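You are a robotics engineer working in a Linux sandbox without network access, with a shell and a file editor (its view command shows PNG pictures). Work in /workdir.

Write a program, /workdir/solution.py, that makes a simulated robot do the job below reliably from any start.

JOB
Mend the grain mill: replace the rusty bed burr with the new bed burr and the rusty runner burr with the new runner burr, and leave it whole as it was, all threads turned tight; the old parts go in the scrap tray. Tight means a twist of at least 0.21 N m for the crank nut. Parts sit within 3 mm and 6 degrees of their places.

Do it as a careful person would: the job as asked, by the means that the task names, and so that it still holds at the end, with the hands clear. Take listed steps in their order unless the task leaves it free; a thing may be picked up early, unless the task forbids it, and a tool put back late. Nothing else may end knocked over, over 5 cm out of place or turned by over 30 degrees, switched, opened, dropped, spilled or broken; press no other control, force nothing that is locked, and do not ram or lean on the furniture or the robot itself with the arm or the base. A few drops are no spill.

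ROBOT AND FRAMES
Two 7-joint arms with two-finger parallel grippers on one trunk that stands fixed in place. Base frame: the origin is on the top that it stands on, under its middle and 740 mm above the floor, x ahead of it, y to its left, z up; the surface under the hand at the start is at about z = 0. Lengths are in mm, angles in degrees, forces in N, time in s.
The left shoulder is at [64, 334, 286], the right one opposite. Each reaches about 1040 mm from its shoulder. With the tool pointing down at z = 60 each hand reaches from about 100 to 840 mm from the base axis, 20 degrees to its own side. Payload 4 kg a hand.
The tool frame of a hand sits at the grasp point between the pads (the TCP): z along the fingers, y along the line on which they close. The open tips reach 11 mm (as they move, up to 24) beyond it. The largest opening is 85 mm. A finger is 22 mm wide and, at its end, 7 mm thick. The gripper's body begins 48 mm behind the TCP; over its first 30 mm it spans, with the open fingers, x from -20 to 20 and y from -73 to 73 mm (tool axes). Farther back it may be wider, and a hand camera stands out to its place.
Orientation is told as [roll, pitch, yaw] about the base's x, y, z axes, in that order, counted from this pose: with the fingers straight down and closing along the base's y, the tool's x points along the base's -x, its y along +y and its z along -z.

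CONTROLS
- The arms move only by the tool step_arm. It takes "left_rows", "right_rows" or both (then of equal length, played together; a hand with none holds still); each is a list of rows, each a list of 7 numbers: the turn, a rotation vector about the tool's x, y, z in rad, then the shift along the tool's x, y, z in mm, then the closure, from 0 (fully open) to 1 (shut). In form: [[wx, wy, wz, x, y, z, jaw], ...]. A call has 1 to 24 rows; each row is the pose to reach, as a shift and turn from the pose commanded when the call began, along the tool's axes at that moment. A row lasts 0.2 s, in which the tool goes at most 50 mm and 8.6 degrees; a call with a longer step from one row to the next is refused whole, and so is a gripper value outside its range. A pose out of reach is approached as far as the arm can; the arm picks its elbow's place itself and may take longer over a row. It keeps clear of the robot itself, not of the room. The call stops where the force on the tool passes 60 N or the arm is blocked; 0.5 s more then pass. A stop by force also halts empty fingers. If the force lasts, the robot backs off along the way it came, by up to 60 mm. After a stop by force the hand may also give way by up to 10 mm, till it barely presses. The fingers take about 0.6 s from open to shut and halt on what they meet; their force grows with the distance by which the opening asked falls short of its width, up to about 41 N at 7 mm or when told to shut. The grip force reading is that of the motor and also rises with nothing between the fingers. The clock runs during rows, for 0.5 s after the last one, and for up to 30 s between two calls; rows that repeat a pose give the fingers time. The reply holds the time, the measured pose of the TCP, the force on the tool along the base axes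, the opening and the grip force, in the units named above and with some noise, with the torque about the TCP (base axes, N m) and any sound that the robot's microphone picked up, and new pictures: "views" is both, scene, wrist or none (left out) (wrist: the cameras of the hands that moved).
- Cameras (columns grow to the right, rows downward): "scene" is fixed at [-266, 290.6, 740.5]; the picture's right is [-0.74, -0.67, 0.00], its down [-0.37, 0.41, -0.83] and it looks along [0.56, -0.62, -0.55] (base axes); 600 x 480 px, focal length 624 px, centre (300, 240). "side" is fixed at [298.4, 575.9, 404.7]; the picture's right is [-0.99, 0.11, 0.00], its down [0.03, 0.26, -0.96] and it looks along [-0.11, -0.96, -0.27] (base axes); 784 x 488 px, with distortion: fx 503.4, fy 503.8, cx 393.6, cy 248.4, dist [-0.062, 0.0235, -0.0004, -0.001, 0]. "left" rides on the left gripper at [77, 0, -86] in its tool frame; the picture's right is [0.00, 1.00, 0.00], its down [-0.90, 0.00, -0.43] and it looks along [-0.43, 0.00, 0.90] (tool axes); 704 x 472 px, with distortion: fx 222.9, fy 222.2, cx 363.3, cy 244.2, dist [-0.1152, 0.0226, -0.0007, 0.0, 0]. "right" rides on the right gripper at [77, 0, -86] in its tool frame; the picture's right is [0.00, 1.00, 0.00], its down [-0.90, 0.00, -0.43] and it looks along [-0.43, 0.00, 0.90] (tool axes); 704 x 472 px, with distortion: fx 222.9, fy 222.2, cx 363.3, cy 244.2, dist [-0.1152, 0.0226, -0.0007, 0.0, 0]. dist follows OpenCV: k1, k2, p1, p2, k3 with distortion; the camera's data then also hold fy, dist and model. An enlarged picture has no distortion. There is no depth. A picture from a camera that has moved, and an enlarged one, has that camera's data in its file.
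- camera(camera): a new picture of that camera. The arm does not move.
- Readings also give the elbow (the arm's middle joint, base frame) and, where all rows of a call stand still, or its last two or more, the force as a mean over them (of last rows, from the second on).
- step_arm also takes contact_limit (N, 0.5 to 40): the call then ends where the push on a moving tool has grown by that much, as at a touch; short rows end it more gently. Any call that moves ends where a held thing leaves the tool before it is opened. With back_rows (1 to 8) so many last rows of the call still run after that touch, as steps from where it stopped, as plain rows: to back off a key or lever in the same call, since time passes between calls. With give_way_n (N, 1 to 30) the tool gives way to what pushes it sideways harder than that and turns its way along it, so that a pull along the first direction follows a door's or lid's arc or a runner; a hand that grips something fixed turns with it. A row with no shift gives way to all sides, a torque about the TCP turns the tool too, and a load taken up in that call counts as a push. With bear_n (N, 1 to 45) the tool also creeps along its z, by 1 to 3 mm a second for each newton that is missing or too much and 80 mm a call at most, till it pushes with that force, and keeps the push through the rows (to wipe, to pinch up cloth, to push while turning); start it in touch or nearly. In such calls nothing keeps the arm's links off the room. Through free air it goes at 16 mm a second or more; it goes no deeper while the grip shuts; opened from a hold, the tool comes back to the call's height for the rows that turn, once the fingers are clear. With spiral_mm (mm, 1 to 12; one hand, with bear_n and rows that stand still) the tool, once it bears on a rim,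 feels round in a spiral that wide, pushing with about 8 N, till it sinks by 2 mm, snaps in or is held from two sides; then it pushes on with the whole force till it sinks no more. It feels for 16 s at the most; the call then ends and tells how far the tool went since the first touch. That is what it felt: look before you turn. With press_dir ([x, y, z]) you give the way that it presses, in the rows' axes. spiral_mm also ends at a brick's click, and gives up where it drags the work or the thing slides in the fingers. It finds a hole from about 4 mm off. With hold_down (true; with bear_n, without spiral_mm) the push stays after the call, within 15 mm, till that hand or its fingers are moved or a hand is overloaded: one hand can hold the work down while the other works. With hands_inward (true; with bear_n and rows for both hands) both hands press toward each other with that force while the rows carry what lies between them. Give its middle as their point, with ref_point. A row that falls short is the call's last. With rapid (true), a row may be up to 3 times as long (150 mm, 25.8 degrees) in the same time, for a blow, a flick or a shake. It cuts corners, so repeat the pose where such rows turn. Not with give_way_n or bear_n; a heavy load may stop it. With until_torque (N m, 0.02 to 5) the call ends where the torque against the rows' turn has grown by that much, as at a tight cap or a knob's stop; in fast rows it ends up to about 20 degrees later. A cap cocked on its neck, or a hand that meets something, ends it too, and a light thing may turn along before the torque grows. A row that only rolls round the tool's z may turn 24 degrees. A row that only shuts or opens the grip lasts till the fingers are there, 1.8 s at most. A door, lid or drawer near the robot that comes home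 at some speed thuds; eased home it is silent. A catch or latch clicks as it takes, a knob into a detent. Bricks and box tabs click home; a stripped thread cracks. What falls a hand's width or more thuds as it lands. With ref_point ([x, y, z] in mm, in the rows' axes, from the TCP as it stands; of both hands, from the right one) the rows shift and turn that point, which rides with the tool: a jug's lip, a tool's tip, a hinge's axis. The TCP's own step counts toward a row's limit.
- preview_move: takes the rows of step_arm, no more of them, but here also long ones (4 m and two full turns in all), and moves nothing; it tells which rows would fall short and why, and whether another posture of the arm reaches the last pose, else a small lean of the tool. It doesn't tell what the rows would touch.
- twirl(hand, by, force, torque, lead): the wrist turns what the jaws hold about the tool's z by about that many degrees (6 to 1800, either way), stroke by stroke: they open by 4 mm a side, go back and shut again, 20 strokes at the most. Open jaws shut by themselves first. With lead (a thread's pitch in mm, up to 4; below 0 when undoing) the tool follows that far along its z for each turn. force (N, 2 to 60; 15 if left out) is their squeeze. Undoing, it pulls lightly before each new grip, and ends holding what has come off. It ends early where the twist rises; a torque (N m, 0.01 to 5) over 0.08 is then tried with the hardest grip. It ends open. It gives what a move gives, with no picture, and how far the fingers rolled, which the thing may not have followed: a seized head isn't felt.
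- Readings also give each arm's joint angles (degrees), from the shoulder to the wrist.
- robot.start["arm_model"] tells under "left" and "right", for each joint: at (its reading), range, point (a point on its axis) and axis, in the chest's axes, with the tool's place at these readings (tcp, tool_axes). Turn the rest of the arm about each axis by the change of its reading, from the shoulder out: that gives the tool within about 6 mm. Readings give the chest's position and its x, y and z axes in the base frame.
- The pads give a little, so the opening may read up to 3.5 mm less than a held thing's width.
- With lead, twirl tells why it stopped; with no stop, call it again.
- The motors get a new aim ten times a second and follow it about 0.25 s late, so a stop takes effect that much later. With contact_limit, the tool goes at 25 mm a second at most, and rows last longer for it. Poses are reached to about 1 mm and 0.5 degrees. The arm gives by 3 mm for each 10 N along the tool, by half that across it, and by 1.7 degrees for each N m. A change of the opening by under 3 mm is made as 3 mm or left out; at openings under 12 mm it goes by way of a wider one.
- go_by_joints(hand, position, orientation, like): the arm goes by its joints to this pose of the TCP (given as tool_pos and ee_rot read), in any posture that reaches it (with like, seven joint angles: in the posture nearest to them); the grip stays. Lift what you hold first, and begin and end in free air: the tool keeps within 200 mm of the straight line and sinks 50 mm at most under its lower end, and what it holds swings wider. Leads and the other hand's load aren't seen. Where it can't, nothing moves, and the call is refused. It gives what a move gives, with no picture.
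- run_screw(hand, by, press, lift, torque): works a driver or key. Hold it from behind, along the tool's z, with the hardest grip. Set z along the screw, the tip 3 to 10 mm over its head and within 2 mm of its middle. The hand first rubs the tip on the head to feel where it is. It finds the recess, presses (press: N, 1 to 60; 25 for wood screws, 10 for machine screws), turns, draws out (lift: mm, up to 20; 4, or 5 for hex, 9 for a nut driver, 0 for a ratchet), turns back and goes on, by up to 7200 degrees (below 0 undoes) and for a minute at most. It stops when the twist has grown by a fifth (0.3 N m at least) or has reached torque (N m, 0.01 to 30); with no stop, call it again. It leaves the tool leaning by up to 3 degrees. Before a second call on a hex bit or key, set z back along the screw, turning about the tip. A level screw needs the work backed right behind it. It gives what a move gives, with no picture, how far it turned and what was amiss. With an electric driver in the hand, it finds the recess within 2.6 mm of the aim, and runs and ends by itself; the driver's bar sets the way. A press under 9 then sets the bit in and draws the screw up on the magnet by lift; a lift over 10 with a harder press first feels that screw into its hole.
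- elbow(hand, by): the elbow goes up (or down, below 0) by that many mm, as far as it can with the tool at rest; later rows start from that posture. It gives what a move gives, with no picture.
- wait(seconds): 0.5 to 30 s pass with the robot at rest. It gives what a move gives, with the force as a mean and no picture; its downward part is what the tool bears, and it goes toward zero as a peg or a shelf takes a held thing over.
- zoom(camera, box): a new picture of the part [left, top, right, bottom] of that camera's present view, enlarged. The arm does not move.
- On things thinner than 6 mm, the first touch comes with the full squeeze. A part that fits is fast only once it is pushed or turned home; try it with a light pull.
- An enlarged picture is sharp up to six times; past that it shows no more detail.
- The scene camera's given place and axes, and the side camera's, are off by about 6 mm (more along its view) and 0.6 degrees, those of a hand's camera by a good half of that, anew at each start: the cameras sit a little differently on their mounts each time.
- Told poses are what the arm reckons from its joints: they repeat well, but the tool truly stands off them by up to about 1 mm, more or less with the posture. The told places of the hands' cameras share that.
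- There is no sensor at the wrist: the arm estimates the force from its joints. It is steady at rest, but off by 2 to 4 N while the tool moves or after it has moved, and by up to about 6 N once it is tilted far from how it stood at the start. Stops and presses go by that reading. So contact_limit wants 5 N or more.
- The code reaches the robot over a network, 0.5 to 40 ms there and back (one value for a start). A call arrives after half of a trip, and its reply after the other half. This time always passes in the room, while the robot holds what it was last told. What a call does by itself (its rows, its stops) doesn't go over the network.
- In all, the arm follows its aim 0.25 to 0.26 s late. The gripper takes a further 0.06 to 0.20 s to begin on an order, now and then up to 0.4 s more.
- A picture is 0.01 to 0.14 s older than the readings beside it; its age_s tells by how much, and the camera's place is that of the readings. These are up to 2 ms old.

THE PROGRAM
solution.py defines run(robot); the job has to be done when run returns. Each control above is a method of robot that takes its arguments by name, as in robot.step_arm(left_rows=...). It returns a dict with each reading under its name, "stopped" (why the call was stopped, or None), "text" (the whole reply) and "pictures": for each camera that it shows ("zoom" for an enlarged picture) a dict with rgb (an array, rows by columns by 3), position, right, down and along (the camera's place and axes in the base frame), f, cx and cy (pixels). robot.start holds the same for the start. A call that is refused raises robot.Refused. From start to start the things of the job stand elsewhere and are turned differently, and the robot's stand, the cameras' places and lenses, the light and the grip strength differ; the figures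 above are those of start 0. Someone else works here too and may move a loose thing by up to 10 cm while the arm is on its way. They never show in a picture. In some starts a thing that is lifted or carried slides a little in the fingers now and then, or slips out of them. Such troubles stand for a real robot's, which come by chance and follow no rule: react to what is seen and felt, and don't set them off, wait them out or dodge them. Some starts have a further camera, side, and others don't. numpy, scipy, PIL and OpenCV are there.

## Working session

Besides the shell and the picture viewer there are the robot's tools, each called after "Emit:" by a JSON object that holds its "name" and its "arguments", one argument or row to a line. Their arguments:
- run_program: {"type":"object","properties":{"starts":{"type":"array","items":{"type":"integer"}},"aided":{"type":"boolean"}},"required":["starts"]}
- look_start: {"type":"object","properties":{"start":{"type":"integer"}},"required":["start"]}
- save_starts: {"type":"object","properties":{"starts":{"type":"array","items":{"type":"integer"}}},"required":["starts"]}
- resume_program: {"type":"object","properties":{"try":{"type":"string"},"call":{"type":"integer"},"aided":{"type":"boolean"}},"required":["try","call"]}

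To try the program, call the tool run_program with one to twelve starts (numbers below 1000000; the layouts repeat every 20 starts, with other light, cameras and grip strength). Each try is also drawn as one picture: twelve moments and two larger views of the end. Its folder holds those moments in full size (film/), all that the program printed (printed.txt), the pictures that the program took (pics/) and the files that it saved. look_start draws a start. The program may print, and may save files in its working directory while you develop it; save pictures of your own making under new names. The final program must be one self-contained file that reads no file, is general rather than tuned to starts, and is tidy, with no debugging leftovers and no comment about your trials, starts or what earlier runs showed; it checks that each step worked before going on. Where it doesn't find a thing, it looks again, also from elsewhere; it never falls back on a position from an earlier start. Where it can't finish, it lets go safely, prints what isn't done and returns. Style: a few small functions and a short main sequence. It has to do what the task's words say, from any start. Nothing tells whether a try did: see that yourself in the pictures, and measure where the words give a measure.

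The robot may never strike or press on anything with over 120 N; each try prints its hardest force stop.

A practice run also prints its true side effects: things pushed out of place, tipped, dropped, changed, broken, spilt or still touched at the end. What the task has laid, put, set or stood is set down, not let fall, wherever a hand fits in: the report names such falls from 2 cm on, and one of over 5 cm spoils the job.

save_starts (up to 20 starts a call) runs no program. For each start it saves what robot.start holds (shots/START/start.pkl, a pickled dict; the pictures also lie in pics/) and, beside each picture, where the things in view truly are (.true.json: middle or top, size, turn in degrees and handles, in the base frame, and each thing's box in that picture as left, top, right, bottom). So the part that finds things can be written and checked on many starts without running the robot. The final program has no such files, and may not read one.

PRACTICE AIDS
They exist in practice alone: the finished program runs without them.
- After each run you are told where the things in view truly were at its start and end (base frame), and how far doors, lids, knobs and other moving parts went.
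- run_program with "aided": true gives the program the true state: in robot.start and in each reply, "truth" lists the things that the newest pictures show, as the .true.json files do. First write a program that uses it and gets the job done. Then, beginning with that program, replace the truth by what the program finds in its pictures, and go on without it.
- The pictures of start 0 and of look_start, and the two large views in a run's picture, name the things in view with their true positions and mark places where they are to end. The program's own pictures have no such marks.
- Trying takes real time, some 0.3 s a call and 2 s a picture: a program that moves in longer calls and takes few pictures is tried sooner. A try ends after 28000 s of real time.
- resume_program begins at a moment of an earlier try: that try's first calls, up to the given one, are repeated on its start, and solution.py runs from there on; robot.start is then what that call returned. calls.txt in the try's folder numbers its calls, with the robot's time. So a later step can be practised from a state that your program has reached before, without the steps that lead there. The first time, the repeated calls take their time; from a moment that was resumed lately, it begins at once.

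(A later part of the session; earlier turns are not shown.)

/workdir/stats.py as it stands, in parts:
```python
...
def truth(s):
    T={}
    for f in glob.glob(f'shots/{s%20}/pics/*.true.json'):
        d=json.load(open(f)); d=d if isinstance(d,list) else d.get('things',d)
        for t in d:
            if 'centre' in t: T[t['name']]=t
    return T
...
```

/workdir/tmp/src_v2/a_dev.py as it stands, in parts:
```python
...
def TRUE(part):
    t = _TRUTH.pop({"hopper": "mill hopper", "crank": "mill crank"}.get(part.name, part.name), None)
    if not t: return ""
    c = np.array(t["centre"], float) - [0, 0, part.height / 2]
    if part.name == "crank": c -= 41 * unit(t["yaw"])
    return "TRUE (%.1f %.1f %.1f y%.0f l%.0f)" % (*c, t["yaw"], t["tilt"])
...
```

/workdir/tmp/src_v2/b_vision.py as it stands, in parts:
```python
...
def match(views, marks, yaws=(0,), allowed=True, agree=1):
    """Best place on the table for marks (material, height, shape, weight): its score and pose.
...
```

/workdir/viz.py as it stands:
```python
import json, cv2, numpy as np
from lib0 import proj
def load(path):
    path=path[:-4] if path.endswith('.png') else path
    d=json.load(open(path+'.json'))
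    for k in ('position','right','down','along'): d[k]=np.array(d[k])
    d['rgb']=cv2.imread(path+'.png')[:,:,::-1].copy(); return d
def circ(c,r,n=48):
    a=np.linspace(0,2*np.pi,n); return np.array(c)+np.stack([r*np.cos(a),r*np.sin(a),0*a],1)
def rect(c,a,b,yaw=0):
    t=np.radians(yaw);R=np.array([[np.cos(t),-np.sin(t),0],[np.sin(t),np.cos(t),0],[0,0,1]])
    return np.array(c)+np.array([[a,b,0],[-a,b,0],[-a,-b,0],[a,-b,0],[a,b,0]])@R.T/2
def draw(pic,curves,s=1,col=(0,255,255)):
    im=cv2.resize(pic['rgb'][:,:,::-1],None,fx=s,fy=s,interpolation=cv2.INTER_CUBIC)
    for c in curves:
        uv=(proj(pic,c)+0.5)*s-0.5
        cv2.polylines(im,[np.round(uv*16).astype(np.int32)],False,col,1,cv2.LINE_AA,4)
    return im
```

```bash
cd /workdir && python3 -c "
import pickle,numpy as np
s=pickle.load(open('shots/0/start.pkl','rb'))
np.set_printoptions(suppress=True,precision=3,linewidth=200)
for side in ('left','right'):
    m=s['arm_model'][side]
    for k,v in m.items(): print(side,k,np.array(v) if not isinstance(v,dict) else v)
print(s['text'][:1500] if 'text' in s else s.keys())
"; ls
```

```text
left at [ 48.61  28.52  -6.04  43.37   3.11 108.08 127.03]
left range [[-175.  175.]
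 [-126.  126.]
 [-175.  175.]
 [   2.  145.]
 [-175.  175.]
 [-117.  117.]
 [-175.  175.]]
left point [[  60.   330.  -128.3]
 [  64.   333.6    0. ]
 [ 135.2  262.4  184.9]
 [ 196.5  183.3  370.1]
 [ 310.6   21.5  435.5]
 [ 371.   -59.   468.7]
 [ 371.3  -59.3  301.2]]
left axis [[ 0.     0.    -1.   ]
 [ 0.75   0.661  0.   ]
 [ 0.316 -0.358  0.879]
 [ 0.807  0.588 -0.05 ]
 [ 0.572 -0.758  0.313]
 [ 0.798  0.603  0.001]
 [ 0.003 -0.001 -1.   ]]
left slides [False False False False False False False]
left tcp [371.7 -59.4 159.2]
left tool_axes [[-1.    -0.    -0.003]
 [-0.     1.    -0.001]
 [ 0.003 -0.001 -1.   ]]
right at [  -2.69    5.86   31.09   80.27   -3.05   94.71 -146.59]
right range [[-175.  175.]
 [-126.  126.]
 [-175.  175.]
 [   2.  145.]
 [-175.  175.]
 [-117.  117.]
 [-175.  175.]]
right point [[  60.  -330.  -128.3]
 [  59.7 -335.4    0. ]
 [  80.9 -342.7  209.3]
 [ 105.9 -338.5  418.3]
 [ 282.8 -447.5  435. ]
 [ 371.1 -505.5  443.7]
 [ 371.2 -505.3  276.2]]
right axis [[ 0.     0.     1.   ]
 [ 0.047  0.999  0.   ]
 [-0.102  0.005 -0.995]
 [ 0.553  0.831 -0.053]
 [-0.832  0.549 -0.082]
 [ 0.55   0.835  0.   ]
 [ 0.    -0.     1.   ]]
right slides [False False False False False False False]
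right tcp [ 371.2 -505.2  134.2]
right tool_axes [[-1. -0.  0.]
 [-0.  1.  0.]
 [ 0.  0. -1.]]
t: 0.0
left_tool_pos: [371.7, -59.4, 445.1]
left_ee_rot: [-0.1, -0.1, 0.0]
left_contact_force: [-0.1, 0.1, -0.2]
left_wrist_torque: [-0.02, -0.03, 0.0]
left_grip_width: 85.1
left_finger_force: 0.2
left_joint angles: [48.6, 28.5, -6.0, 43.4, 3.1, 108.1, 127.0]
left_elbow: [195.9, 183.1, 656.0]
right_tool_pos: [371.4, -505.2, 420.0]
right_ee_rot: [0.0, 0.0, 0.0]
right_contact_force: [0.0, -0.1, -0.1]
right_wrist_torque: [0.01, 0.0, 0.0]
right_grip_width: 85.1
right_finger_force: 0.1
right_joint angles: [-2.7, 5.9, 31.1, 80.3, -3.0, 94.7, -146.6]
right_elbow: [106.0, -338.1, 703.9]
chest position: [0.1, 0.0, 285.7]
chest axes: [[1.0, 0.0, 0.0], [0.0, 1.0, 0.0], [0.0, 0.0, 1.0]]
build.py
calib_test.py
dims.py
ex1.py
ex2.py
ex3.py
ex4.py
ex5.py
ex6.py
lg.py
lib0.py
lib1.py
mockall.sh
mont.py
pics
runs
shots
solution.py
src
start0
stats.py
summ.py
t_coarse.py
t_fit.py
t_mock.py
t_survey.py
tmp
viz.py
```

```bash
cd /workdir && head -12 runs/012_start108/log.txt | cut -c1-300; grep -h " r step_\| r go_by\| r elbow" runs/012_start*/log.txt | cut -c1-250 | head -60
```

```text
  #1 [30] t9.6 r go_by 0  p [32.9, -628.6, 450.3] r [0.0, 0.0, 84.8] F [1.0, -0.1, -1.6] Tz 0.25 w 85.2 gf 0.1 q [-83, -1, 11, 81, 0, 99, 0]  
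  #2 [53] t16.9 l go_by 0  p [257.4, 132.0, 420.3] r [0.0, 0.1, 135.1] F [0.9, 0.6, 1.2] Tz -0.12 w 85.2 gf 0.0 q [49, -4, 3, 90, 0, 94, 0]  
mill 0.81 (140.0 -30.0 0.0 y0.0 l0.0)
travel room 20 via []
  #4 [78] t22.4 l step_ 6  p [131.1, 9.6, 329.9] r [0.0, -0.1, 102.7] F [3.2, 1.1, 0.4] Tz -0.17 w 85.2 gf 0.1 q [64, 3, -13, 98, 0, 77, 0]  
cal 0.59 (140.4 -30.9 189.0 y0.0 l0.0)
travel room 20 via []
  #7 [93] t25.8 l step_ 10  p [140.1, -29.7, 249.6] r [-0.1, -0.2, 177.2] F [1.5, -0.3, 0.4] Tz 0.11 w 85.2 gf 0.2 q [70, 12, -8, 103, 1, 64, -76]  
cal 0.54 (140.6 -30.5 189.0 y0.0 l0.0)
preview 8 every row is in reach
travel room -1 via [340, 340]
  #11 [125] t32.9 l step_ 22  p [139.8, -30.3, 270.1] r [0.2, 30.4, 147.6] F [0.2, -0.4, 1.5] Tz -0.13 w 85.2 gf 0.0 q [82, 2, -18, 119, 37, 51, -90]  
  #1 [23] t8.3 r go_by 0  p [33.3, -628.8, 449.9] r [-0.2, 0.0, 84.7] F [0.3, 0.0, 0.8] Tz 0.03 w 85.1 gf 0.1 q [-80, -1, 14, 82, 0, 99, 0]  
  #1 [21] t7.8 r go_by 0  p [34.0, -628.5, 450.4] r [-0.2, -0.1, 85.3] F [-1.6, 0.4, 1.3] Tz -0.19 w 85.0 gf 0.1 q [-92, -1, 2, 81, 0, 99, 0]  
  #1 [24] t9.1 r go_by 0  p [34.1, -628.8, 449.6] r [0.0, 0.0, 84.8] F [0.8, -0.4, -1.1] Tz 0.05 w 85.1 gf 0.0 q [-87, -1, 7, 81, 0, 99, 0]  
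  #1 [26] t8.3 r go_by 0  p [33.6, -628.9, 450.1] r [-0.2, -0.1, 84.7] F [1.4, 0.6, 0.9] Tz -0.23 w 85.1 gf 0.1 q [-86, -1, 9, 81, 0, 99, 0]  
  #1 [24] t8.3 r go_by 0  p [34.2, -628.8, 449.8] r [-0.2, 0.1, 84.9] F [1.0, 0.6, 0.0] Tz -0.06 w 85.0 gf 0.1 q [-77, -2, 17, 82, 0, 99, 0]  
  #1 [22] t8.1 r go_by 0  p [34.0, -628.3, 449.6] r [-0.3, -0.1, 84.7] F [-0.3, -0.5, 2.3] Tz 0.03 w 85.1 gf 0.0 q [-91, -1, 3, 81, 0, 99, 0]  
  #1 [30] t9.6 r go_by 0  p [32.9, -628.6, 450.3] r [0.0, 0.0, 84.8] F [1.0, -0.1, -1.6] Tz 0.25 w 85.2 gf 0.1 q [-83, -1, 11, 81, 0, 99, 0]  
  #1 [23] t8.4 r go_by 0  p [34.1, -628.6, 450.0] r [-0.2, 0.2, 84.8] F [-0.3, -0.2, -0.7] Tz -0.04 w 85.3 gf 0.0 q [-84, -1, 10, 82, 0, 99, 0]  
  #1 [24] t8.1 r go_by 0  p [34.0, -629.3, 449.5] r [-0.3, 0.1, 85.2] F [-0.1, 0.0, 1.0] Tz -0.12 w 85.2 gf 0.1 q [-90, -1, 4, 81, 0, 99, 0]  
  #146 [1690] t328.0 r step_ 22  p [484.0, -466.7, 304.8] r [0.2, -6.1, 128.3] F [-0.7, -1.7, -0.7] Tz -0.1 w 74.4 gf 0.1 q [-36, 25, -25, 77, 6, 84, -40]  
  #147 [1708] t333.8 r step_ 22  p [366.9, 177.2, 164.6] r [-0.2, -12.1, 170.8] F [-0.5, -1.2, -0.1] Tz -0.05 w 74.4 gf 0.0 q [40, 53, -32, 57, 14, 78, -74]  
  #148 [1717] t336.6 r step_ 8  p [167.0, 291.7, 102.5] r [0.0, -14.0, -176.9] F [-1.4, -1.4, -0.6] Tz -0.11 w 74.4 gf 0.0 q [61, 62, -34, 51, 17, 75, -82]  
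  #150 [1737] t341.4 r step_ 1  p [164.9, 294.5, 103.7] r [-0.1, -14.0, -176.9] F [0.8, -2.3, -1.4] Tz -0.21 w 74.4 gf 0.0 q [62, 62, -34, 50, 16, 76, -82]  
  #151 [1749] t345.3 r step_ 17 contact_limit=8 p [165.6, 294.2, 22.9] r [0.0, -14.0, -176.9] F [1.0, -1.6, -0.3] Tz -0.03 w 74.4 gf 0.0 q [62, 67, -32, 53, 17, 67, -81]  
  #152 [1755] t346.6 r step_ 2  p [165.6, 294.4, 24.3] r [0.0, -14.0, -176.9] F [1.9, -3.6, 1.5] Tz -0.09 w 58.0 gf 34.3 q [62, 67, -32, 53, 17, 67, -81]  
  #153 [1759] t347.6 r step_ 2  p [165.9, 294.7, 53.5] r [0.1, -14.0, -176.9] F [0.3, -1.0, -4.0] Tz -0.12 w 58.0 gf 34.3 q [62, 65, -32, 52, 16, 70, -81]  
  #154 [1780] t352.3 r step_ 15  p [155.6, 2.7, 134.5] r [-0.3, -14.1, -110.2] F [0.6, -2.0, -3.5] Tz -0.18 w 58.0 gf 34.1 q [38, 39, -52, 105, 28, 65, -34]  
  #155 [1790] t354.8 r elbow 0  p [155.1, 2.9, 134.3] r [0.1, -13.9, -109.9] F [-0.7, -1.6, -5.1] Tz 0.0 w 58.0 gf 34.2 q [71, 28, -2, 106, 0, 58, -3]  right hand out of reach, approached as far as the arm can: row 1
  #157 [1800] t356.2 r step_ 4  p [171.1, 43.3, 54.1] r [0.1, -13.9, -110.0] F [0.4, -0.4, -2.3] Tz 0.07 w 58.0 gf 34.2 q [71, 40, -2, 102, 0, 51, -3]  
  #159 [1828] t361.8 r step_ 8 contact_limit=6 p [171.2, 43.3, 24.4] r [-0.4, -14.1, -109.8] F [0.7, -1.8, -3.1] Tz -0.1 w 58.0 gf 34.5 q [70, 44, -2, 102, 0, 47, -3] stopped in row 8 (right hand): the force on the tool changed by as much as was aske
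  #160 [1832] t362.9 r step_ 2  p [171.2, 43.4, 24.5] r [-0.4, -14.1, -109.8] F [0.6, -1.2, -1.3] Tz -0.03 w 74.0 gf 0.0 q [70, 44, -2, 102, 0, 47, -3]  
  #161 [1836] t364.3 r step_ 4  p [170.5, 43.3, 94.3] r [-0.4, -14.0, -109.8] F [-0.6, -2.1, -1.4] Tz -0.11 w 74.0 gf 0.0 q [70, 36, -3, 100, 0, 57, -3]  
  #163 [1872] t373.6 r step_ 22  p [337.0, -512.0, 339.7] r [0.0, -4.7, 145.3] F [-0.7, -0.6, 0.0] Tz -0.08 w 74.0 gf 0.0 q [0, 6, 38, 94, -3, 84, 4]  
  #164 [1881] t376.3 r step_ 11  p [33.8, -629.4, 450.5] r [0.0, -0.3, 84.8] F [0.4, -1.0, -2.5] Tz -0.04 w 74.0 gf 0.1 q [-22, -6, 64, 82, 6, 100, -7]  
  #165 [1884] t377.1 r elbow 0  p [34.2, -629.3, 449.9] r [0.2, -0.4, 84.9] F [0.6, -1.0, -1.1] Tz -0.06 w 74.0 gf 0.0 q [-22, -6, 64, 82, 6, 100, -7]  right hand out of reach, approached as far as the arm can: row 1
  #1 [23] t9.1 r go_by 0  p [33.8, -628.7, 449.8] r [-0.2, 0.2, 84.9] F [2.6, -1.2, 1.6] Tz -0.09 w 85.1 gf 0.1 q [-88, -1, 6, 82, 0, 99, 0]  
  #1 [27] t8.7 r go_by 0  p [33.8, -628.6, 449.6] r [-0.2, 0.0, 84.7] F [1.1, 0.1, 0.8] Tz -0.19 w 85.1 gf 0.0 q [-88, -1, 6, 81, 0, 99, 0]  
  #1 [26] t8.5 r go_by 0  p [34.0, -629.2, 450.4] r [0.0, 0.0, 84.8] F [2.1, 0.3, 0.8] Tz 0.1 w 85.1 gf 0.1 q [-86, -1, 8, 81, 0, 99, 0]  
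```

```bash
cd /workdir && grep -n "=====\|LOST\|plan\|preview\|DROPPED\|search\|set down" runs/012_start104/log.txt | cut -c1-260 | tail -60; cat runs/012_start104/printed.txt
```

```text
34:===== unscrew crank nut after call 23 t 68.0
95:===== take_off crank nut after call 70 t 179.5
105:set down at (349.5 39.7 0.0 y80.1 l0.1)
110:===== take_off crank after call 79 t 191.2
111:plan crank left take 29.8 leave 28.5 [-74. 477. 188.  -5.   0.   0.] [-28. 409.  26. -22.   0.   0.]
112:preview 13 every row is in reach
129:set down at (419.4 136.0 -1.0 y-59.9 l0.1)
134:===== take_off hopper after call 94 t 217.6
135:plan hopper left take 29.8 leave 28.4 [-74. 477. 159.  -5.   0.   0.] [-71. 623.  78. -19.   0.   0.]
136:preview 11 every row is in reach
153:set down at (260.4 -259.6 -0.2 y-99.7 l0.2)
158:===== scrap rusty runner burr after call 109 t 242.1
159:plan rusty runner burr left take 27.0 leave 26.6 [-74. 468. 157. -36.  38.   0.] [-78. 784.  57.  -2.  38.   0.]
160:preview 10 every row is in reach
177:set down at (230.2 -447.3 4.3 y-59.8 l0.1)
182:===== scrap rusty bed burr after call 124 t 271.4
183:plan rusty bed burr left take 19.9 leave 29.2 [-74. 480. 115.   5. -14.   0.] [-22. 542.  23.  12. -14.   0.]
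184:preview 13 every row is in reach
192:plan rusty bed burr left take 19.9 leave 29.2 [-74. 480. 115.   4. -14.   0.] [-22. 542.  23.  12. -14.   0.]
193:preview 11 every row is in reach
201:plan rusty bed burr left take 19.9 leave 29.2 [-74. 480. 115.  -5. -14.   0.] [-22. 541.  23.  22. -14.   0.]
202:preview 11 every row is in reach
210:plan rusty bed burr left take 19.9 leave 29.2 [-74. 480. 115.   4. -14.   0.] [-22. 542.  23.  12. -14.   0.]
211:preview 12 every row is in reach
230:set down at (559.5 129.7 -0.2 y60.1 l0.1)
235:plan rusty bed burr left take 29.5 leave 29.5 [-22. 539.  21.  21.   0.   0.] [-22. 538.  21.  22.   0.   0.]
236:preview 7 every row is in reach
247:LOST the rusty bed burr slipped out of the fingers
253:DROPPED rusty bed burr {'name': 'rusty bed burr', 'centre': [532.0, 130.0, 6.0], 'size': [58.0, 58.0, 12.0], 'yaw': -30.0, 'tilt': 0, 'foot_top_z': [0.0, 12.0]}
265:search rusty bed burr 0.89 (527.5 125.0 0.0 y0.0 l0.0)
268:plan rusty bed burr left take 29.1 leave 29.2 [-23. 512.  23.  44. -14.   0.] [-22. 542.  23.  12. -14.   0.]
269:preview 11 every row is in reach
286:set down at (559.9 130.4 0.0 y-60.2 l0.2)
291:plan rusty bed burr left take 29.5 leave 29.5 [-22. 539.  21.  20.   0.   0.] [-22. 538.  21.  22.   0.   0.]
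292:preview 7 every row is in reach
309:set down at (559.8 130.2 -0.1 y-60.4 l0.2)
314:plan rusty bed burr left take 29.5 leave 29.5 [-22. 539.  21.  21.   0.   0.] [-22. 538.  21.  22.   0.   0.]
315:preview 7 every row is in reach
332:set down at (560.3 130.0 -0.1 y-60.2 l0.3)
337:plan rusty bed burr left take 29.5 leave 29.5 [-22. 539.  21.  22.   0.   0.] [-22. 538.  21.  22.   0.   0.]
338:preview 7 every row is in reach
355:set down at (559.9 130.2 0.2 y-59.8 l0.3)
the rusty bed burr slipped out of the fingers
the rusty bed burr cannot be taken as it must; not done: scrap rusty bed burr, mount new bed burr, mount new runner burr, mount hopper, mount crank, mount crank nut
t 475.4
```

```bash
cd /workdir && sed -n 182,262p runs/012_start104/log.txt | cut -c1-300
```

```text
===== scrap rusty bed burr after call 124 t 271.4
plan rusty bed burr left take 19.9 leave 29.2 [-74. 480. 115.   5. -14.   0.] [-22. 542.  23.  12. -14.   0.]
preview 13 every row is in reach
travel room 20 via []
  #126 [1406] t278.5 l step_ 9  p [191.7, -132.2, 230.1] r [0.3, -13.7, 110.2] F [0.8, -0.6, 1.2] Tz 0.06 w 73.9 gf 0.1 q [80, 37, 13, 70, -7, 87, 2]  
sight rusty bed burr 0.56 (188.6 -130.2 92.0 y-0.8 l0.0) TRUE (190.0 -130.0 92.0 y-90 l0)
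      pic #127 mount [-0.02, -1.01, 8.04]
  #128 [1423] t281.8 l step_ 1  p [190.3, -132.8, 230.9] r [-0.3, -14.2, 109.3] F [0.8, -1.0, 0.7] Tz 0.02 w 73.9 gf 0.1 q [80, 37, 13, 69, -7, 88, 2]  
  #129 [1440] t286.5 l step_ 22 contact_limit=8 p [189.6, -132.8, 139.6] r [-0.3, -14.3, 109.3] F [-0.4, -0.9, -0.1] Tz 0.0 w 73.9 gf 0.0 q [81, 42, 12, 77, -8, 75, 3] stopped in row 21 (left hand): the force on the tool changed by as much as was asked; the  
  #130 [1443] t287.6 l step_ 2  p [190.2, -132.0, 171.9] r [0.2, -14.0, 109.2] F [1.7, -0.1, 0.7] Tz 0.01 w 73.9 gf 0.0 q [80, 40, 12, 75, -8, 78, 3]  
plan rusty bed burr left take 19.9 leave 29.2 [-74. 480. 115.   4. -14.   0.] [-22. 542.  23.  12. -14.   0.]
preview 11 every row is in reach
travel room 20 via []
  #132 [1451] t289.2 l step_ 2  p [189.1, -133.0, 231.6] r [0.0, -14.0, 109.2] F [1.4, -0.1, -0.1] Tz -0.07 w 73.9 gf 0.1 q [80, 37, 12, 69, -7, 87, 2]  
sight rusty bed burr 0.54 (188.8 -130.3 92.0 y0.7 l0.0) TRUE (190.0 -130.0 92.0 y-90 l0)
      pic #133 mount [-0.06, -1.06, 8.03]
  #134 [1472] t293.8 l step_ 1  p [191.4, -132.2, 229.6] r [0.0, -14.1, 110.5] F [0.1, -0.6, 1.4] Tz -0.12 w 73.9 gf 0.0 q [80, 37, 12, 69, -7, 87, 1]  
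  #135 [1489] t298.6 l step_ 22 contact_limit=8 p [190.6, -132.7, 132.2] r [0.0, -14.2, 110.5] F [0.7, -2.4, -2.2] Tz -0.06 w 73.9 gf 0.1 q [80, 43, 12, 78, -9, 73, 3] stopped in row 21 (left hand): the force on the tool changed by as much as was asked; the  
  #136 [1493] t299.5 l step_ 2  p [189.6, -132.6, 165.2] r [0.0, -14.0, 110.4] F [0.6, 0.5, -0.2] Tz -0.01 w 73.9 gf 0.0 q [80, 40, 12, 76, -8, 78, 2]  
plan rusty bed burr left take 19.9 leave 29.2 [-74. 480. 115.  -5. -14.   0.] [-22. 541.  23.  22. -14.   0.]
preview 11 every row is in reach
travel room 20 via [185]
  #138 [1500] t301.4 l step_ 4  p [190.3, -132.6, 230.9] r [-0.3, -13.7, 100.9] F [0.3, 0.0, 1.0] Tz -0.15 w 73.9 gf 0.1 q [80, 36, 10, 70, -4, 87, 8]  
sight rusty bed burr 0.56 (189.1 -130.2 92.0 y0.1 l0.0) TRUE (190.0 -130.0 92.0 y-90 l0)
      pic #139 mount [-0.26, -1.01, 8.03]
  #140 [1520] t305.8 l step_ 1  p [189.4, -133.1, 230.4] r [0.3, -14.2, 100.3] F [1.0, 1.0, 1.0] Tz -0.02 w 73.9 gf 0.0 q [80, 37, 10, 69, -4, 87, 9]  
  #141 [1538] t311.0 l step_ 22 contact_limit=8 p [189.9, -132.8, 126.4] r [0.0, -14.6, 100.2] F [1.3, -3.0, -1.7] Tz 0.14 w 73.9 gf 0.0 q [80, 43, 10, 78, -5, 73, 9] stopped in row 22 (left hand): the force on the tool changed by as much as was asked; the  
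  #142 [1542] t311.9 l step_ 2  p [189.6, -132.1, 160.5] r [-0.1, -14.3, 100.2] F [-0.6, 0.2, 0.4] Tz -0.09 w 73.9 gf 0.0 q [80, 41, 10, 76, -4, 77, 9]  
plan rusty bed burr left take 19.9 leave 29.2 [-74. 480. 115.   4. -14.   0.] [-22. 542.  23.  12. -14.   0.]
preview 12 every row is in reach
travel room 20 via [180]
  #144 [1549] t313.7 l step_ 4  p [189.9, -131.8, 230.6] r [-0.2, -13.6, 110.0] F [0.0, 0.0, -0.3] Tz 0.05 w 73.9 gf 0.0 q [79, 36, 11, 70, -6, 87, 1]  
sight rusty bed burr 0.54 (188.4 -130.1 92.0 y0.4 l0.0) TRUE (190.0 -130.0 92.0 y-90 l0)
      pic #145 mount [-0.08, -1.02, 8.04]
  #146 [1566] t317.6 l step_ 1  p [190.0, -132.2, 231.0] r [0.3, -14.2, 110.3] F [0.7, 0.3, 0.5] Tz 0.06 w 73.9 gf 0.0 q [79, 37, 11, 69, -7, 88, 1]  
  #147 [1582] t322.5 l step_ 22 contact_limit=8 p [190.1, -132.8, 124.8] r [-0.2, -14.3, 110.4] F [1.2, -1.3, 0.6] Tz 0.16 w 73.9 gf 0.0 q [80, 43, 11, 78, -8, 72, 2]  
  #148 [1586] t323.4 l step_ 2 contact_limit=8 p [190.9, -133.2, 115.2] r [-0.1, -13.8, 110.4] F [-0.1, -0.7, 1.6] Tz -0.03 w 73.9 gf 0.1 q [80, 44, 11, 79, -8, 70, 2]  
  #149 [1591] t324.7 l step_ 2  p [190.8, -133.2, 115.2] r [-0.1, -13.8, 110.4] F [0.1, -0.8, 1.6] Tz -0.02 w 57.6 gf 31.4 q [80, 44, 11, 79, -8, 71, 2]  
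  #150 [1600] t326.5 l step_ 6  p [190.6, -132.2, 222.3] r [-0.1, -13.8, 110.4] F [0.5, 0.1, -2.0] Tz -0.01 w 57.6 gf 30.9 q [79, 37, 11, 71, -6, 86, 1]  
travel room 20 via [242, 273]
  #151 [1626] t331.9 l step_ 22  p [521.0, 137.6, 186.7] r [0.0, -14.0, 170.0] F [0.0, 0.0, -2.1] Tz 0.08 w 57.6 gf 31.2 q [34, 43, 27, 70, -18, 85, 2]  
  #152 [1631] t332.8 l step_ 2  p [521.9, 136.8, 134.0] r [0.1, -13.9, 170.0] F [1.0, 0.2, -1.2] Tz 0.11 w 57.6 gf 31.1 q [35, 46, 27, 74, -20, 78, 4]  
spot wood 1.00
travel room 20 via []
  #154 [1640] t334.3 l step_ 4  p [564.8, 129.0, 53.6] r [-0.2, -13.6, 170.1] F [0.8, -0.6, -1.7] Tz 0.01 w 57.6 gf 30.8 q [31, 57, 25, 66, -22, 74, 4]  
sight rusty bed burr 0.36 (562.3 129.7 30.4 y59.1 l0.2) TRUE (562.0 130.0 31.0 y-30 l0)
      pic #155 mount [0.83, -0.58, 8.04]
  #156 [1668] t339.9 l step_ 8 contact_limit=6 p [563.5, 128.9, 23.0] r [-0.2, -13.7, 170.1] F [1.0, -0.2, 0.0] Tz 0.02 w 57.6 gf 31.1 q [31, 59, 24, 67, -23, 70, 4] stopped in row 8 (left hand): the force on the tool changed by as much as was asked; the c 
set down at (559.5 129.7 -0.2 y60.1 l0.1)
  #157 [1673] t341.1 l step_ 2  p [563.5, 128.9, 23.1] r [-0.2, -13.7, 170.1] F [0.9, -0.2, 2.0] Tz 0.01 w 73.9 gf 0.0 q [31, 59, 24, 67, -23, 70, 4]  
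  #158 [1678] t342.4 l step_ 4  p [563.9, 129.7, 93.4] r [-0.3, -13.6, 170.1] F [0.7, 0.2, -0.6] Tz 0.06 w 73.9 gf 0.2 q [31, 54, 24, 65, -21, 78, 2]  
sight rusty bed burr 0.48 (560.1 129.7 0.0 y59.1 l0.0) TRUE (560.0 130.0 0.0 y-30 l0)
      pic #159 mount [0.82, -0.59, 8.04]
plan rusty bed burr left take 29.5 leave 29.5 [-22. 539.  21.  21.   0.   0.] [-22. 538.  21.  22.   0.   0.]
preview 7 every row is in reach
travel room 20 via []
  #161 [1701] t347.9 l step_ 3  p [560.2, 130.5, 100.9] r [0.0, -0.5, 178.9] F [1.0, -1.0, -1.4] Tz 0.06 w 73.9 gf 0.0 q [37, 44, 27, 83, -23, 57, -2]  
sight rusty bed burr 0.48 (559.8 129.5 0.0 y59.7 l0.0) TRUE (560.0 130.0 0.0 y-30 l0)
      pic #162 mount [-0.94, -0.38, 8.04]
  #163 [1719] t351.8 l step_ 1  p [559.5, 128.9, 100.9] r [0.4, 0.2, 180.0] F [1.0, -0.2, -0.9] Tz 0.12 w 73.9 gf 0.1 q [37, 44, 27, 84, -23, 56, -3]  
  #164 [1732] t355.6 l step_ 16 contact_limit=8 p [559.5, 130.1, 20.6] r [-0.1, 0.0, 179.5] F [0.9, 0.0, 0.5] Tz 0.07 w 73.9 gf 0.1 q [36, 51, 25, 87, -27, 47, 0]  
  #165 [1737] t356.7 l step_ 2  p [560.1, 129.9, 20.7] r [-0.1, 0.0, 179.5] F [-0.2, 0.0, 0.5] Tz 0.04 w 57.9 gf 32.2 q [36, 51, 25, 87, -27, 47, 0]  
  #166 [1741] t357.6 l step_ 2  p [559.6, 129.5, 50.5] r [-0.1, 0.0, 179.5] F [0.8, -1.4, -3.2] Tz 0.04 w 57.9 gf 31.3 q [37, 48, 26, 86, -25, 50, -1]  
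travel room 20 via []
  #167 [1749] t359.2 l step_ 4  p [517.4, 130.3, 131.1] r [-0.4, 0.3, 180.0] F [0.6, -0.1, -1.2] Tz 0.09 w 48.0 gf 0.1 q [43, 38, 31, 91, -21, 56, -4] stopped in row 4 (left hand): the held thing left the tool; the commanded pose is now the  
LOST the rusty bed burr slipped out of the fingers
  #168 [1753] t360.6 l step_ 2  p [517.2, 130.2, 131.4] r [-0.4, 0.3, 179.9] F [1.6, -1.4, -1.8] Tz 0.11 w 73.9 gf 0.1 q [43, 38, 31, 91, -21, 56, -5]  
EXTRA #170 [('mill leaflet', [469.0, -257.0, 133.0], -88.0, 0), ('new bed burr', [9.0, -130.0, 6.0], 57.0, 0), ('new runner burr', [237.0, 37.0, 34.0], 92.0, 0), ('crank nut', [349.0, 40.0, 8.0], -87.0, 0), ('mill crank', [441.0, 100.0, 20.0], -60.0, 0), ('mill hopper', [261.0, -261.0, 39.0], -100.0
travel room 20 via []
  #171 [1762] t362.1 l step_ 4  p [480.7, 146.6, 250.3] r [0.2, 0.2, 156.5] F [0.6, -0.5, -0.2] Tz 0.07 w 73.9 gf 0.0 q [41, 24, 27, 88, -11, 69, 11]  
EXTRA #173 [('mill leaflet', [469.0, -257.0, 133.0], -88.0, 0), ('new bed burr', [9.0, -130.0, 6.0], 57.0, 0), ('new runner burr', [237.0, 37.0, 34.0], 92.0, 0), ('crank nut', [349.0, 40.0, 8.0], -87.0, 0), ('mill crank', [441.0, 100.0, 20.0], -60.0, 0), ('mill hopper', [261.0, -261.0, 39.0], -100.0
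DROPPED rusty bed burr {'name': 'rusty bed burr', 'centre': [532.0, 130.0, 6.0], 'size': [58.0, 58.0, 12.0], 'yaw': -30.0, 'tilt': 0, 'foot_top_z': [0.0, 12.0]}
travel room 20 via []
  #174 [1768] t363.0 l step_ 1  p [494.9, 146.0, 249.3] r [-0.2, -0.3, 157.1] F [-0.2, 0.8, 0.3] Tz 0.13 w 73.9 gf 0.2 q [40, 26, 27, 85, -12, 71, 11]  
  wide #175
  zoom #176
  #177 [1775] t364.0 l step_ 2  p [467.5, 80.6, 249.1] r [-0.4, -0.2, 157.0] F [1.0, 0.0, -0.4] Tz -0.05 w 73.9 gf 0.1 q [49, 26, 27, 84, -12, 71, 2]  
  wide #178
  zoom #179
travel room 20 via []
  #180 [1786] t366.7 l step_ 9  p [178.1, -90.2, 251.3] r [0.0, 0.1, 105.7] F [2.0, 0.4, 0.7] Tz -0.05 w 73.9 gf 0.1 q [80, 20, 9, 92, -3, 67, 3]  
```

```bash
cd /workdir && for s in 103 105 109; do echo "=== $s"; grep -n -B5 -A0 "^LOST" runs/012_start$s/log.txt | cut -c1-250; grep "DROPPED" runs/012_start$s/log.txt; done; for d in runs/006_start7 runs/006_start13 runs/007_start7 runs/008_start7; do echo "== $d"; grep -n -B3 "left the tool" $d/log.txt 2>/dev/null| cut -c1-250 | head -20; done
```

```text
=== 103
244-      pic #163 mount [-1.26, -1.33, 0.5]
245-  #164 [1661] t350.3 l step_ 1  p [643.3, 312.5, 104.3] r [0.1, 26.7, 160.6] F [-0.4, -1.2, -2.0] Tz 0.26 w 74.1 gf 0.1 q [-5, 36, -1, 103, -32, 17, 52]  
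246-  #165 [1675] t354.2 l step_ 17 contact_limit=8 p [643.4, 312.1, 23.5] r [0.1, 27.4, 160.5] F [-1.5, -2.3, -0.9] Tz 0.42 w 74.1 gf 0.0 q [-12, 47, -13, 105, -33, 3, 58]  
247-  #166 [1680] t355.5 l step_ 2  p [643.1, 312.1, 23.3] r [0.1, 27.3, 160.5] F [-1.7, -2.0, -0.8] Tz 0.44 w 58.1 gf 34.2 q [-12, 47, -13, 105, -33, 3, 58]  
248-  #167 [1685] t356.7 l step_ 2  p [643.4, 311.7, 53.4] r [0.1, 27.3, 160.5] F [-1.6, -1.0, -1.5] Tz 0.19 w 48.0 gf 0.0 q [-10, 43, -9, 105, -33, 8, 56] stopped in row 2 (left hand): the held thing left the tool; the commanded pose is now the  
249:LOST the new bed burr slipped out of the fingers
--
334-      pic #224 mount [-1.56, -0.73, 0.81]
335-  #225 [2113] t455.7 l step_ 1  p [409.8, 219.6, 158.3] r [0.1, -0.1, 129.8] F [-0.7, -0.3, 0.3] Tz 0.11 w 73.3 gf 0.0 q [20, 19, 4, 114, -2, 47, 35]  
336-  #226 [2124] t459.6 l step_ 17 contact_limit=8 p [410.1, 219.9, 77.5] r [-0.1, 0.0, 129.8] F [-2.5, -0.6, -1.0] Tz 0.15 w 73.3 gf 0.1 q [20, 28, 4, 119, -4, 31, 37]  
337-  #227 [2130] t460.9 l step_ 2  p [410.0, 219.6, 78.8] r [-0.2, 0.1, 129.8] F [-2.4, -1.5, 1.1] Tz 0.09 w 56.9 gf 34.5 q [21, 28, 4, 119, -4, 31, 37]  
338-  #228 [2134] t462.0 l step_ 2  p [410.2, 219.0, 108.3] r [-0.2, 0.1, 129.8] F [-1.0, 0.2, -0.9] Tz 0.07 w 47.2 gf 0.1 q [21, 24, 5, 118, -3, 37, 36] stopped in row 2 (left hand): the held thing left the tool; the commanded pose is now the  
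339:LOST the hopper slipped out of the fingers
DROPPED new bed burr {'name': 'new bed burr', 'centre': [651.0, 306.0, 6.0], 'size': [58.0, 58.0, 12.0], 'yaw': 70.0, 'tilt': 0, 'foot_top_z': [0.0, 12.0]}
DROPPED hopper {'name': 'mill hopper', 'centre': [411.0, 219.0, 39.0], 'size': [78.0, 78.0, 77.0], 'yaw': -83.0, 'tilt': 0, 'foot_top_z': [0.0, 77.0]}
=== 105
250-  #167 [2009] t359.5 l step_ 16 contact_limit=8 p [40.1, -118.2, 53.5] r [0.0, 20.1, 6.6] F [1.4, 1.4, 1.6] Tz -0.12 w 36.1 gf 0.0 q [56, 46, -34, 105, 6, 34, 86]  
251-  #168 [2016] t360.8 l step_ 2  p [40.2, -118.1, 53.5] r [-0.1, 20.0, 6.6] F [0.0, 1.7, 1.1] Tz -0.07 w 20.7 gf 42.5 q [56, 45, -34, 105, 6, 34, 86]  
252-  #169 [2020] t361.7 l step_ 2  p [40.4, -118.4, 84.5] r [-0.1, 20.1, 6.6] F [-0.6, 2.1, 0.1] Tz -0.12 w 18.8 gf 1.7 q [55, 42, -34, 104, 4, 38, 86]  
253-travel room 20 via [174, 273]
254-  #170 [2031] t364.0 l step_ 22  p [70.0, -126.6, 199.3] r [0.1, 19.9, 35.3] F [0.4, 2.5, 1.0] Tz -0.15 w 9.5 gf 0.1 q [52, 25, -33, 104, -5, 45, 66] stopped in row 10 (left hand): the held thing left the tool; the commanded pose is now the heard
255:LOST the new runner burr slipped out of the fingers
DROPPED new runner burr {'name': 'new runner burr', 'centre': [88.0, -103.0, 41.0], 'size': [58.0, 58.0, 68.0], 'yaw': 115.0, 'tilt': 18, 'foot_top_z': [-4.0, 86.0]}
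=== 109
88-  #66 [876] t175.7 l step_ 9  p [239.7, -80.4, 209.3] r [-0.1, -0.1, -146.2] F [-0.7, -2.8, -0.2] Tz 0.09 w 28.9 gf 32.3 q [111, 43, 80, 96, -44, 78, -57]  
89-rise 7.50
90-  #67 [882] t176.8 l step_ 3  p [239.7, -79.9, 213.0] r [0.0, -0.2, -146.2] F [-1.7, -2.4, -3.1] Tz 0.07 w 28.9 gf 31.9 q [111, 43, 80, 95, -43, 79, -58]  
91-pull -2.9
92-  #68 [887] t177.6 l step_ 1  p [240.7, -79.0, 226.6] r [0.0, 0.0, -146.2] F [-1.1, 0.2, -0.7] Tz -0.03 w 20.1 gf 0.1 q [111, 42, 81, 94, -42, 80, -59]  
93:LOST the crank nut slipped out of the fingers
--
113-  #84 [956] t190.8 l step_ 14  p [240.4, -78.4, 236.6] r [0.0, -0.2, 13.6] F [-1.3, 0.1, 0.1] Tz 0.02 w 45.2 gf 0.0 q [68, 22, 2, 92, -1, 65, 101]  
114-  #85 [965] t192.9 l step_ 8 contact_limit=8 p [240.6, -79.3, 201.3] r [0.0, -0.2, 13.7] F [-0.8, -0.2, 1.2] Tz 0.19 w 45.2 gf 0.1 q [67, 24, 2, 95, 0, 59, 101]  
115-  #86 [970] t194.3 l step_ 2  p [240.6, -79.7, 201.6] r [0.0, -0.2, 13.7] F [-1.2, -0.4, 0.5] Tz 0.18 w 19.0 gf 0.0 q [67, 24, 2, 95, 0, 59, 101]  
116-  #87 [975] t195.4 l step_ 2  p [240.6, -79.6, 201.6] r [0.0, -0.2, 13.7] F [-1.2, -0.3, 0.6] Tz 0.19 w 45.2 gf 0.0 q [67, 24, 2, 95, 0, 59, 101]  
117-  #88 [978] t196.3 l step_ 2  p [240.4, -79.8, 237.6] r [-0.1, -0.2, 13.7] F [-0.8, -0.8, -1.2] Tz -0.01 w 45.2 gf 0.0 q [69, 22, 4, 91, -1, 65, 101]  
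118:LOST the crank nut is not on the spindle
DROPPED crank nut {'name': 'crank nut', 'centre': [271.0, -23.0, 89.0], 'size': [29.0, 29.0, 15.0], 'yaw': -162.0, 'tilt': 0, 'foot_top_z': [81.0, 96.0]}
DROPPED crank nut {'name': 'crank nut', 'centre': [271.0, -23.0, 89.0], 'size': [29.0, 29.0, 15.0], 'yaw': -162.0, 'tilt': 0, 'foot_top_z': [81.0, 96.0]}
== runs/006_start7
== runs/006_start13
== runs/007_start7
== runs/008_start7
373-  #262 [2057] t454.4 l step_ 2  p [202.4, 65.1, 25.7] r [0.1, 0.1, 50.2] F [0.3, 0.6, 0.7] Tz -0.02 w 30.0 gf 37.4 q [57, 32, -4, 133, 9, 14, 58]  
374-  #263 [2063] t455.4 l step_ 2  p [202.0, 65.0, 55.9] r [0.1, 0.0, 50.2] F [-0.4, -0.1, -1.9] Tz 0.01 w 30.0 gf 38.2 q [56, 27, -6, 132, 8, 20, 59]  
375-travel room 18 via [146, 315]
376:  #264 [2075] t457.5 l step_ 15  p [226.2, -29.7, 241.8] r [0.4, 0.0, 77.7] F [0.4, -1.1, -0.2] Tz -0.02 w 19.9 gf 0.1 q [60, 16, -6, 100, 1, 64, 35] stopped in row 9 (left hand): the held thing left the tool; the commanded pose is now the  
```

```bash
cd /workdir && cat > t_hold.py <<'EOF'
# how well does the dead-reckoned hold agree with the truth, and do loose things move?
import sys,glob,re,numpy as np
for d in sorted(glob.glob('runs/%s_start*'%sys.argv[1])):
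    out=[]
    for l in open(d+'/log.txt'):
        m=re.match(r'sight (.*) (\d\.\d\d) \((\S+) (\S+) (\S+) y(\S+) l(\S+)\) TRUE \((\S+) (\S+) (\S+) y(\S+) l(\S+)\)',l)
        if m:
            v=[float(x) for x in m.groups()[1:]]; e=np.array(v[1:4])-v[6:9]
            if np.hypot(*e[:2])>2.5 or abs(e[2])>1.8 or v[10]>1 or v[0]<.36: out.append('   %s s%.2f e%s lean %.0f z%.0f'%(m.group(1),v[0],np.round(e,1),v[10],v[3]))
    print(d); print('\n'.join(out))
EOF
python3 t_hold.py 012
```

```text
runs/012_start102
   new runner burr s0.28 e[-249.5  -65.2    0. ] lean 0 z0
   crank s0.59 e[0.1 0.9 0.4] lean 2 z30
   crank s0.48 e[-0.5  0.9  2. ] lean 4 z162
runs/012_start103
   new runner burr s0.22 e[-169.5  -51.9    0. ] lean 0 z0
   new bed burr s0.46 e[ 0.3  2.9 -0.2] lean 0 z30
   new bed burr s0.22 e[-312.1 -235.6   92. ] lean 0 z92
   new bed burr s0.53 e[-4.2 -0.5  0. ] lean 0 z0
   hopper s0.15 e[ -69.6 -149.7   80.5] lean 0 z81
   crank s0.50 e[-0.9  0.8  2. ] lean 4 z162
runs/012_start104
   new runner burr s0.22 e[-217.5 -157.3    0. ] lean 0 z0
   crank s0.45 e[-1.4  0.8  2. ] lean 4 z162
   crank s0.55 e[-1.7  1.   1.5] lean 4 z30
   rusty bed burr s0.23 e[-343.4 -260.5   92. ] lean 0 z92
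   rusty bed burr s0.47 e[-4.5 -3.2  0. ] lean 0 z0
runs/012_start105
   new runner burr s0.25 e[185.3  89.5   0. ] lean 0 z0
   crank nut s0.50 e[ 2.2  1.4 -0.5] lean 0 z0
   crank s0.54 e[1.3 1.6 2.1] lean 3 z29
   hopper s0.33 e[ 1.   1.2 -0.5] lean 0 z81
   new runner burr s0.19 e[103.1 -77.2  97. ] lean 18 z104
   new runner burr s0.14 e[235.4 228.4  -7. ] lean 18 z0
   new runner burr s0.16 e[-90.9  61.3  -7. ] lean 18 z0
   new runner burr s0.16 e[10.3  0.2 -7. ] lean 18 z0
   new runner burr s0.06 e[347.5 744.1  -7. ] lean 18 z0
   new runner burr s0.08 e[214.5 757.6  -7. ] lean 18 z0
   new runner burr s0.18 e[-3.5  2.3 -7. ] lean 18 z0
   new runner burr s0.10 e[463.8 112.   -7. ] lean 18 z0
   new runner burr s0.20 e[ 64.3 505.8  -7. ] lean 18 z0
   new runner burr s0.15 e[631.9 273.2  -7. ] lean 18 z0
   new runner burr s0.07 e[233. 224.  -7.] lean 18 z0
   new runner burr s0.12 e[-161.1  129.7   -7. ] lean 18 z0
   new runner burr s0.10 e[-162.   341.7   -7. ] lean 18 z0
runs/012_start106
   new runner burr s0.25 e[-197.7  -16.8    0. ] lean 0 z0
runs/012_start107
   new runner burr s0.25 e[-147.7  161.4    0. ] lean 0 z0
   crank s0.46 e[ 1.3 -2.3  1. ] lean 2 z162
   crank s0.56 e[ 1.  -2.1  1.2] lean 3 z30
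   rusty bed burr s0.58 e[ 0.3 -2.8  0.8] lean 0 z34
   rusty bed burr s0.70 e[ 0.8 -2.5  0. ] lean 0 z4
   new bed burr s0.63 e[ 2.1 -2.4  0. ] lean 0 z0
   new bed burr s0.51 e[3.1 1.  0.5] lean 0 z30
   new bed burr s0.66 e[ 1.1 -2.4  0.2] lean 0 z92
   new runner burr s0.47 e[ 1.4 -3.   0.4] lean 0 z199
   new runner burr s0.44 e[ 1.  -2.6 -0.2] lean 0 z104
   hopper s0.49 e[ 1.3 -2.6 -0.5] lean 0 z198
   crank s0.57 e[ 0.4 -2.8  0. ] lean 0 z0
   crank s0.58 e[ 0.7 -3.4 -0.1] lean 0 z199
   crank s0.45 e[ 0.4 -2.5  0.1] lean 0 z162
   crank s0.44 e[ 0.3 -2.5  0.1] lean 0 z162
   crank s0.48 e[ 0.5 -1.8  2. ] lean 4 z162
   crank nut s0.45 e[ 0.1 -2.5 -0.1] lean 1 z197
runs/012_start108
   new runner burr s0.25 e[-191.5   20.2    0. ] lean 0 z0
   crank s0.62 e[ 0.3 -0.4  1.8] lean 3 z30
runs/012_start109
   new runner burr s0.25 e[-134.2  172.6    0. ] lean 0 z0
   crank nut s0.36 e[-29.5 -58.6  92.5] lean 0 z174
   crank nut s0.35 e[-29.6 -58.7  92.5] lean 0 z174
   crank nut s0.15 e[  8.1  30.7 -81.5] lean 0 z0
   crank nut s0.20 e[240.7  -8.8 -81.5] lean 0 z0
   crank nut s0.16 e[  8.8  31.1 -81.5] lean 0 z0
   crank nut s0.21 e[241.8  -8.5 -81.5] lean 0 z0
   crank nut s0.09 e[113.1 348.5 -81.5] lean 0 z0
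   crank nut s0.22 e[251.4  10.9 -81.5] lean 0 z0
   crank nut s0.17 e[ 15.5  44.9 -81.5] lean 0 z0
   crank nut s0.10 e[122.8 346.6 -81.5] lean 0 z0
runs/012_start111
   new runner burr s0.22 e[-244.1   80.4    0. ] lean 0 z0
   crank s0.57 e[ 1.1 -0.7  0.7] lean 2 z30
   crank s0.51 e[ 0.3 -1.2  2. ] lean 4 z162
runs/012_start112
   new runner burr s0.25 e[-217.    58.4    0. ] lean 0 z0
   crank s0.51 e[0.2 0.8 2. ] lean 4 z162
runs/012_start113
   new runner burr s0.25 e[-166.1   12.1    0. ] lean 0 z0
   new bed burr s0.37 e[-3.  -0.2 -0.4] lean 0 z30
   crank s0.50 e[-0.3  0.8  2. ] lean 4 z162
runs/012_start117
   new runner burr s0.24 e[106.   96.1   0. ] lean 0 z0
   crank s0.49 e[-0.2 -1.3  2. ] lean 4 z162
```

```bash
cd /workdir && cat > t_moved.py <<'EOF'
import sys,glob,re,pickle,numpy as np
from stats import truth
for d in sorted(glob.glob('runs/%s_start*'%sys.argv[1])):
    s=int(d.split('start')[1]); T=truth(s%20); last={k:np.array(v['centre']) for k,v in T.items() if 'centre' in v}
    print(d,end=': ')
    for f in sorted(glob.glob(d+'/s[0-9]*.pkl')):
        r=pickle.load(open(f,'rb'))
        for t in r['truth'] or []:
            if t and 'centre' in t:
                n=t['name']; c=np.array(t['centre'])
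                if n in last and np.linalg.norm(c-last[n])>5 and not r['text'].startswith(n.replace('mill ','')): print('\n   ',f[-8:-4],n,last[n],'->',c,r['text'],end='')
                last[n]=c
    print()
EOF
python3 t_moved.py 012 | grep -v "crank nut \[.*\] crank [01]" | cut -c1-150 | head -70; python3 -c "
from stats import truth
print({k:v for k,v in truth(3).items()})"
```

```text
runs/012_start102: 
runs/012_start103: 
    s181 mill leaflet [579. -13. 133.] -> [578. -25. 133.] new bed burr 0.22
runs/012_start104: 
runs/012_start105: 
runs/012_start106: 
runs/012_start107: 
runs/012_start108: 
runs/012_start109: 
runs/012_start111: 
runs/012_start112: 
runs/012_start113: 
runs/012_start117: 
{'new bed burr': {'name': 'new bed burr', 'centre': [152.0, 208.0, 6.0], 'size': [58.0, 58.0, 12.0], 'yaw': -58.0, 'tilt': 0, 'foot_top_z': [0.0, 12.0], 'box': [373, 67, 403, 100]}, 'new runner burr': {'name': 'new runner burr', 'centre': [320.0, 261.0, 34.0], 'size': [58.0, 58.0, 68.0], 'yaw': 21.0, 'tilt': 0, 'foot_top_z': [0.0, 68.0], 'box': [396, 153, 422, 181]}, 'mill hopper': {'name': 'mill hopper', 'centre': [340.0, 70.0, 120.0], 'size': [78.0, 78.0, 77.0], 'yaw': -90.0, 'tilt': 0, 'foot_top_z': [81.0, 158.0], 'box': [294, 161, 339, 206]}, 'mill crank': {'name': 'mill crank', 'centre': [340.0, 29.0, 182.0], 'size': [112.0, 30.0, 40.0], 'yaw': -90.0, 'tilt': 0, 'foot_top_z': [162.0, 202.0], 'box': [244, 181, 318, 203]}, 'crank nut': {'name': 'crank nut', 'centre': [340.0, 70.0, 181.0], 'size': [29.0, 29.0, 15.0], 'yaw': -90.0, 'tilt': 0, 'foot_top_z': [174.0, 189.0], 'box': [296, 183, 317, 203]}, 'rusty runner burr': {'name': 'rusty runner burr', 'centre': [340.0, 70.0, 138.0], 'size': [58.0, 58.0, 68.0], 'yaw': -90.0, 'tilt': 0, 'foot_top_z': [104.0, 172.0], 'box':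 [307, 178, 323, 194]}, 'mill leaflet': {'name': 'mill leaflet', 'centre': [579.0, -13.0, 133.0], 'size': [420.0, 193.0, 265.0], 'yaw': -86.0, 'tilt': 0, 'foot_top_z': [0.0, 265.0], 'box': [182, 229, 386, 362]}, 'scrap tray': {'name': 'scrap tray', 'centre': [380.0, -220.0, 11.0], 'size': [200.0, 120.0, 22.0], 'yaw': -90.0, 'tilt': 0, 'foot_top_z': [0.0, 22.0], 'box': [165, 169, 255, 221]}}
```

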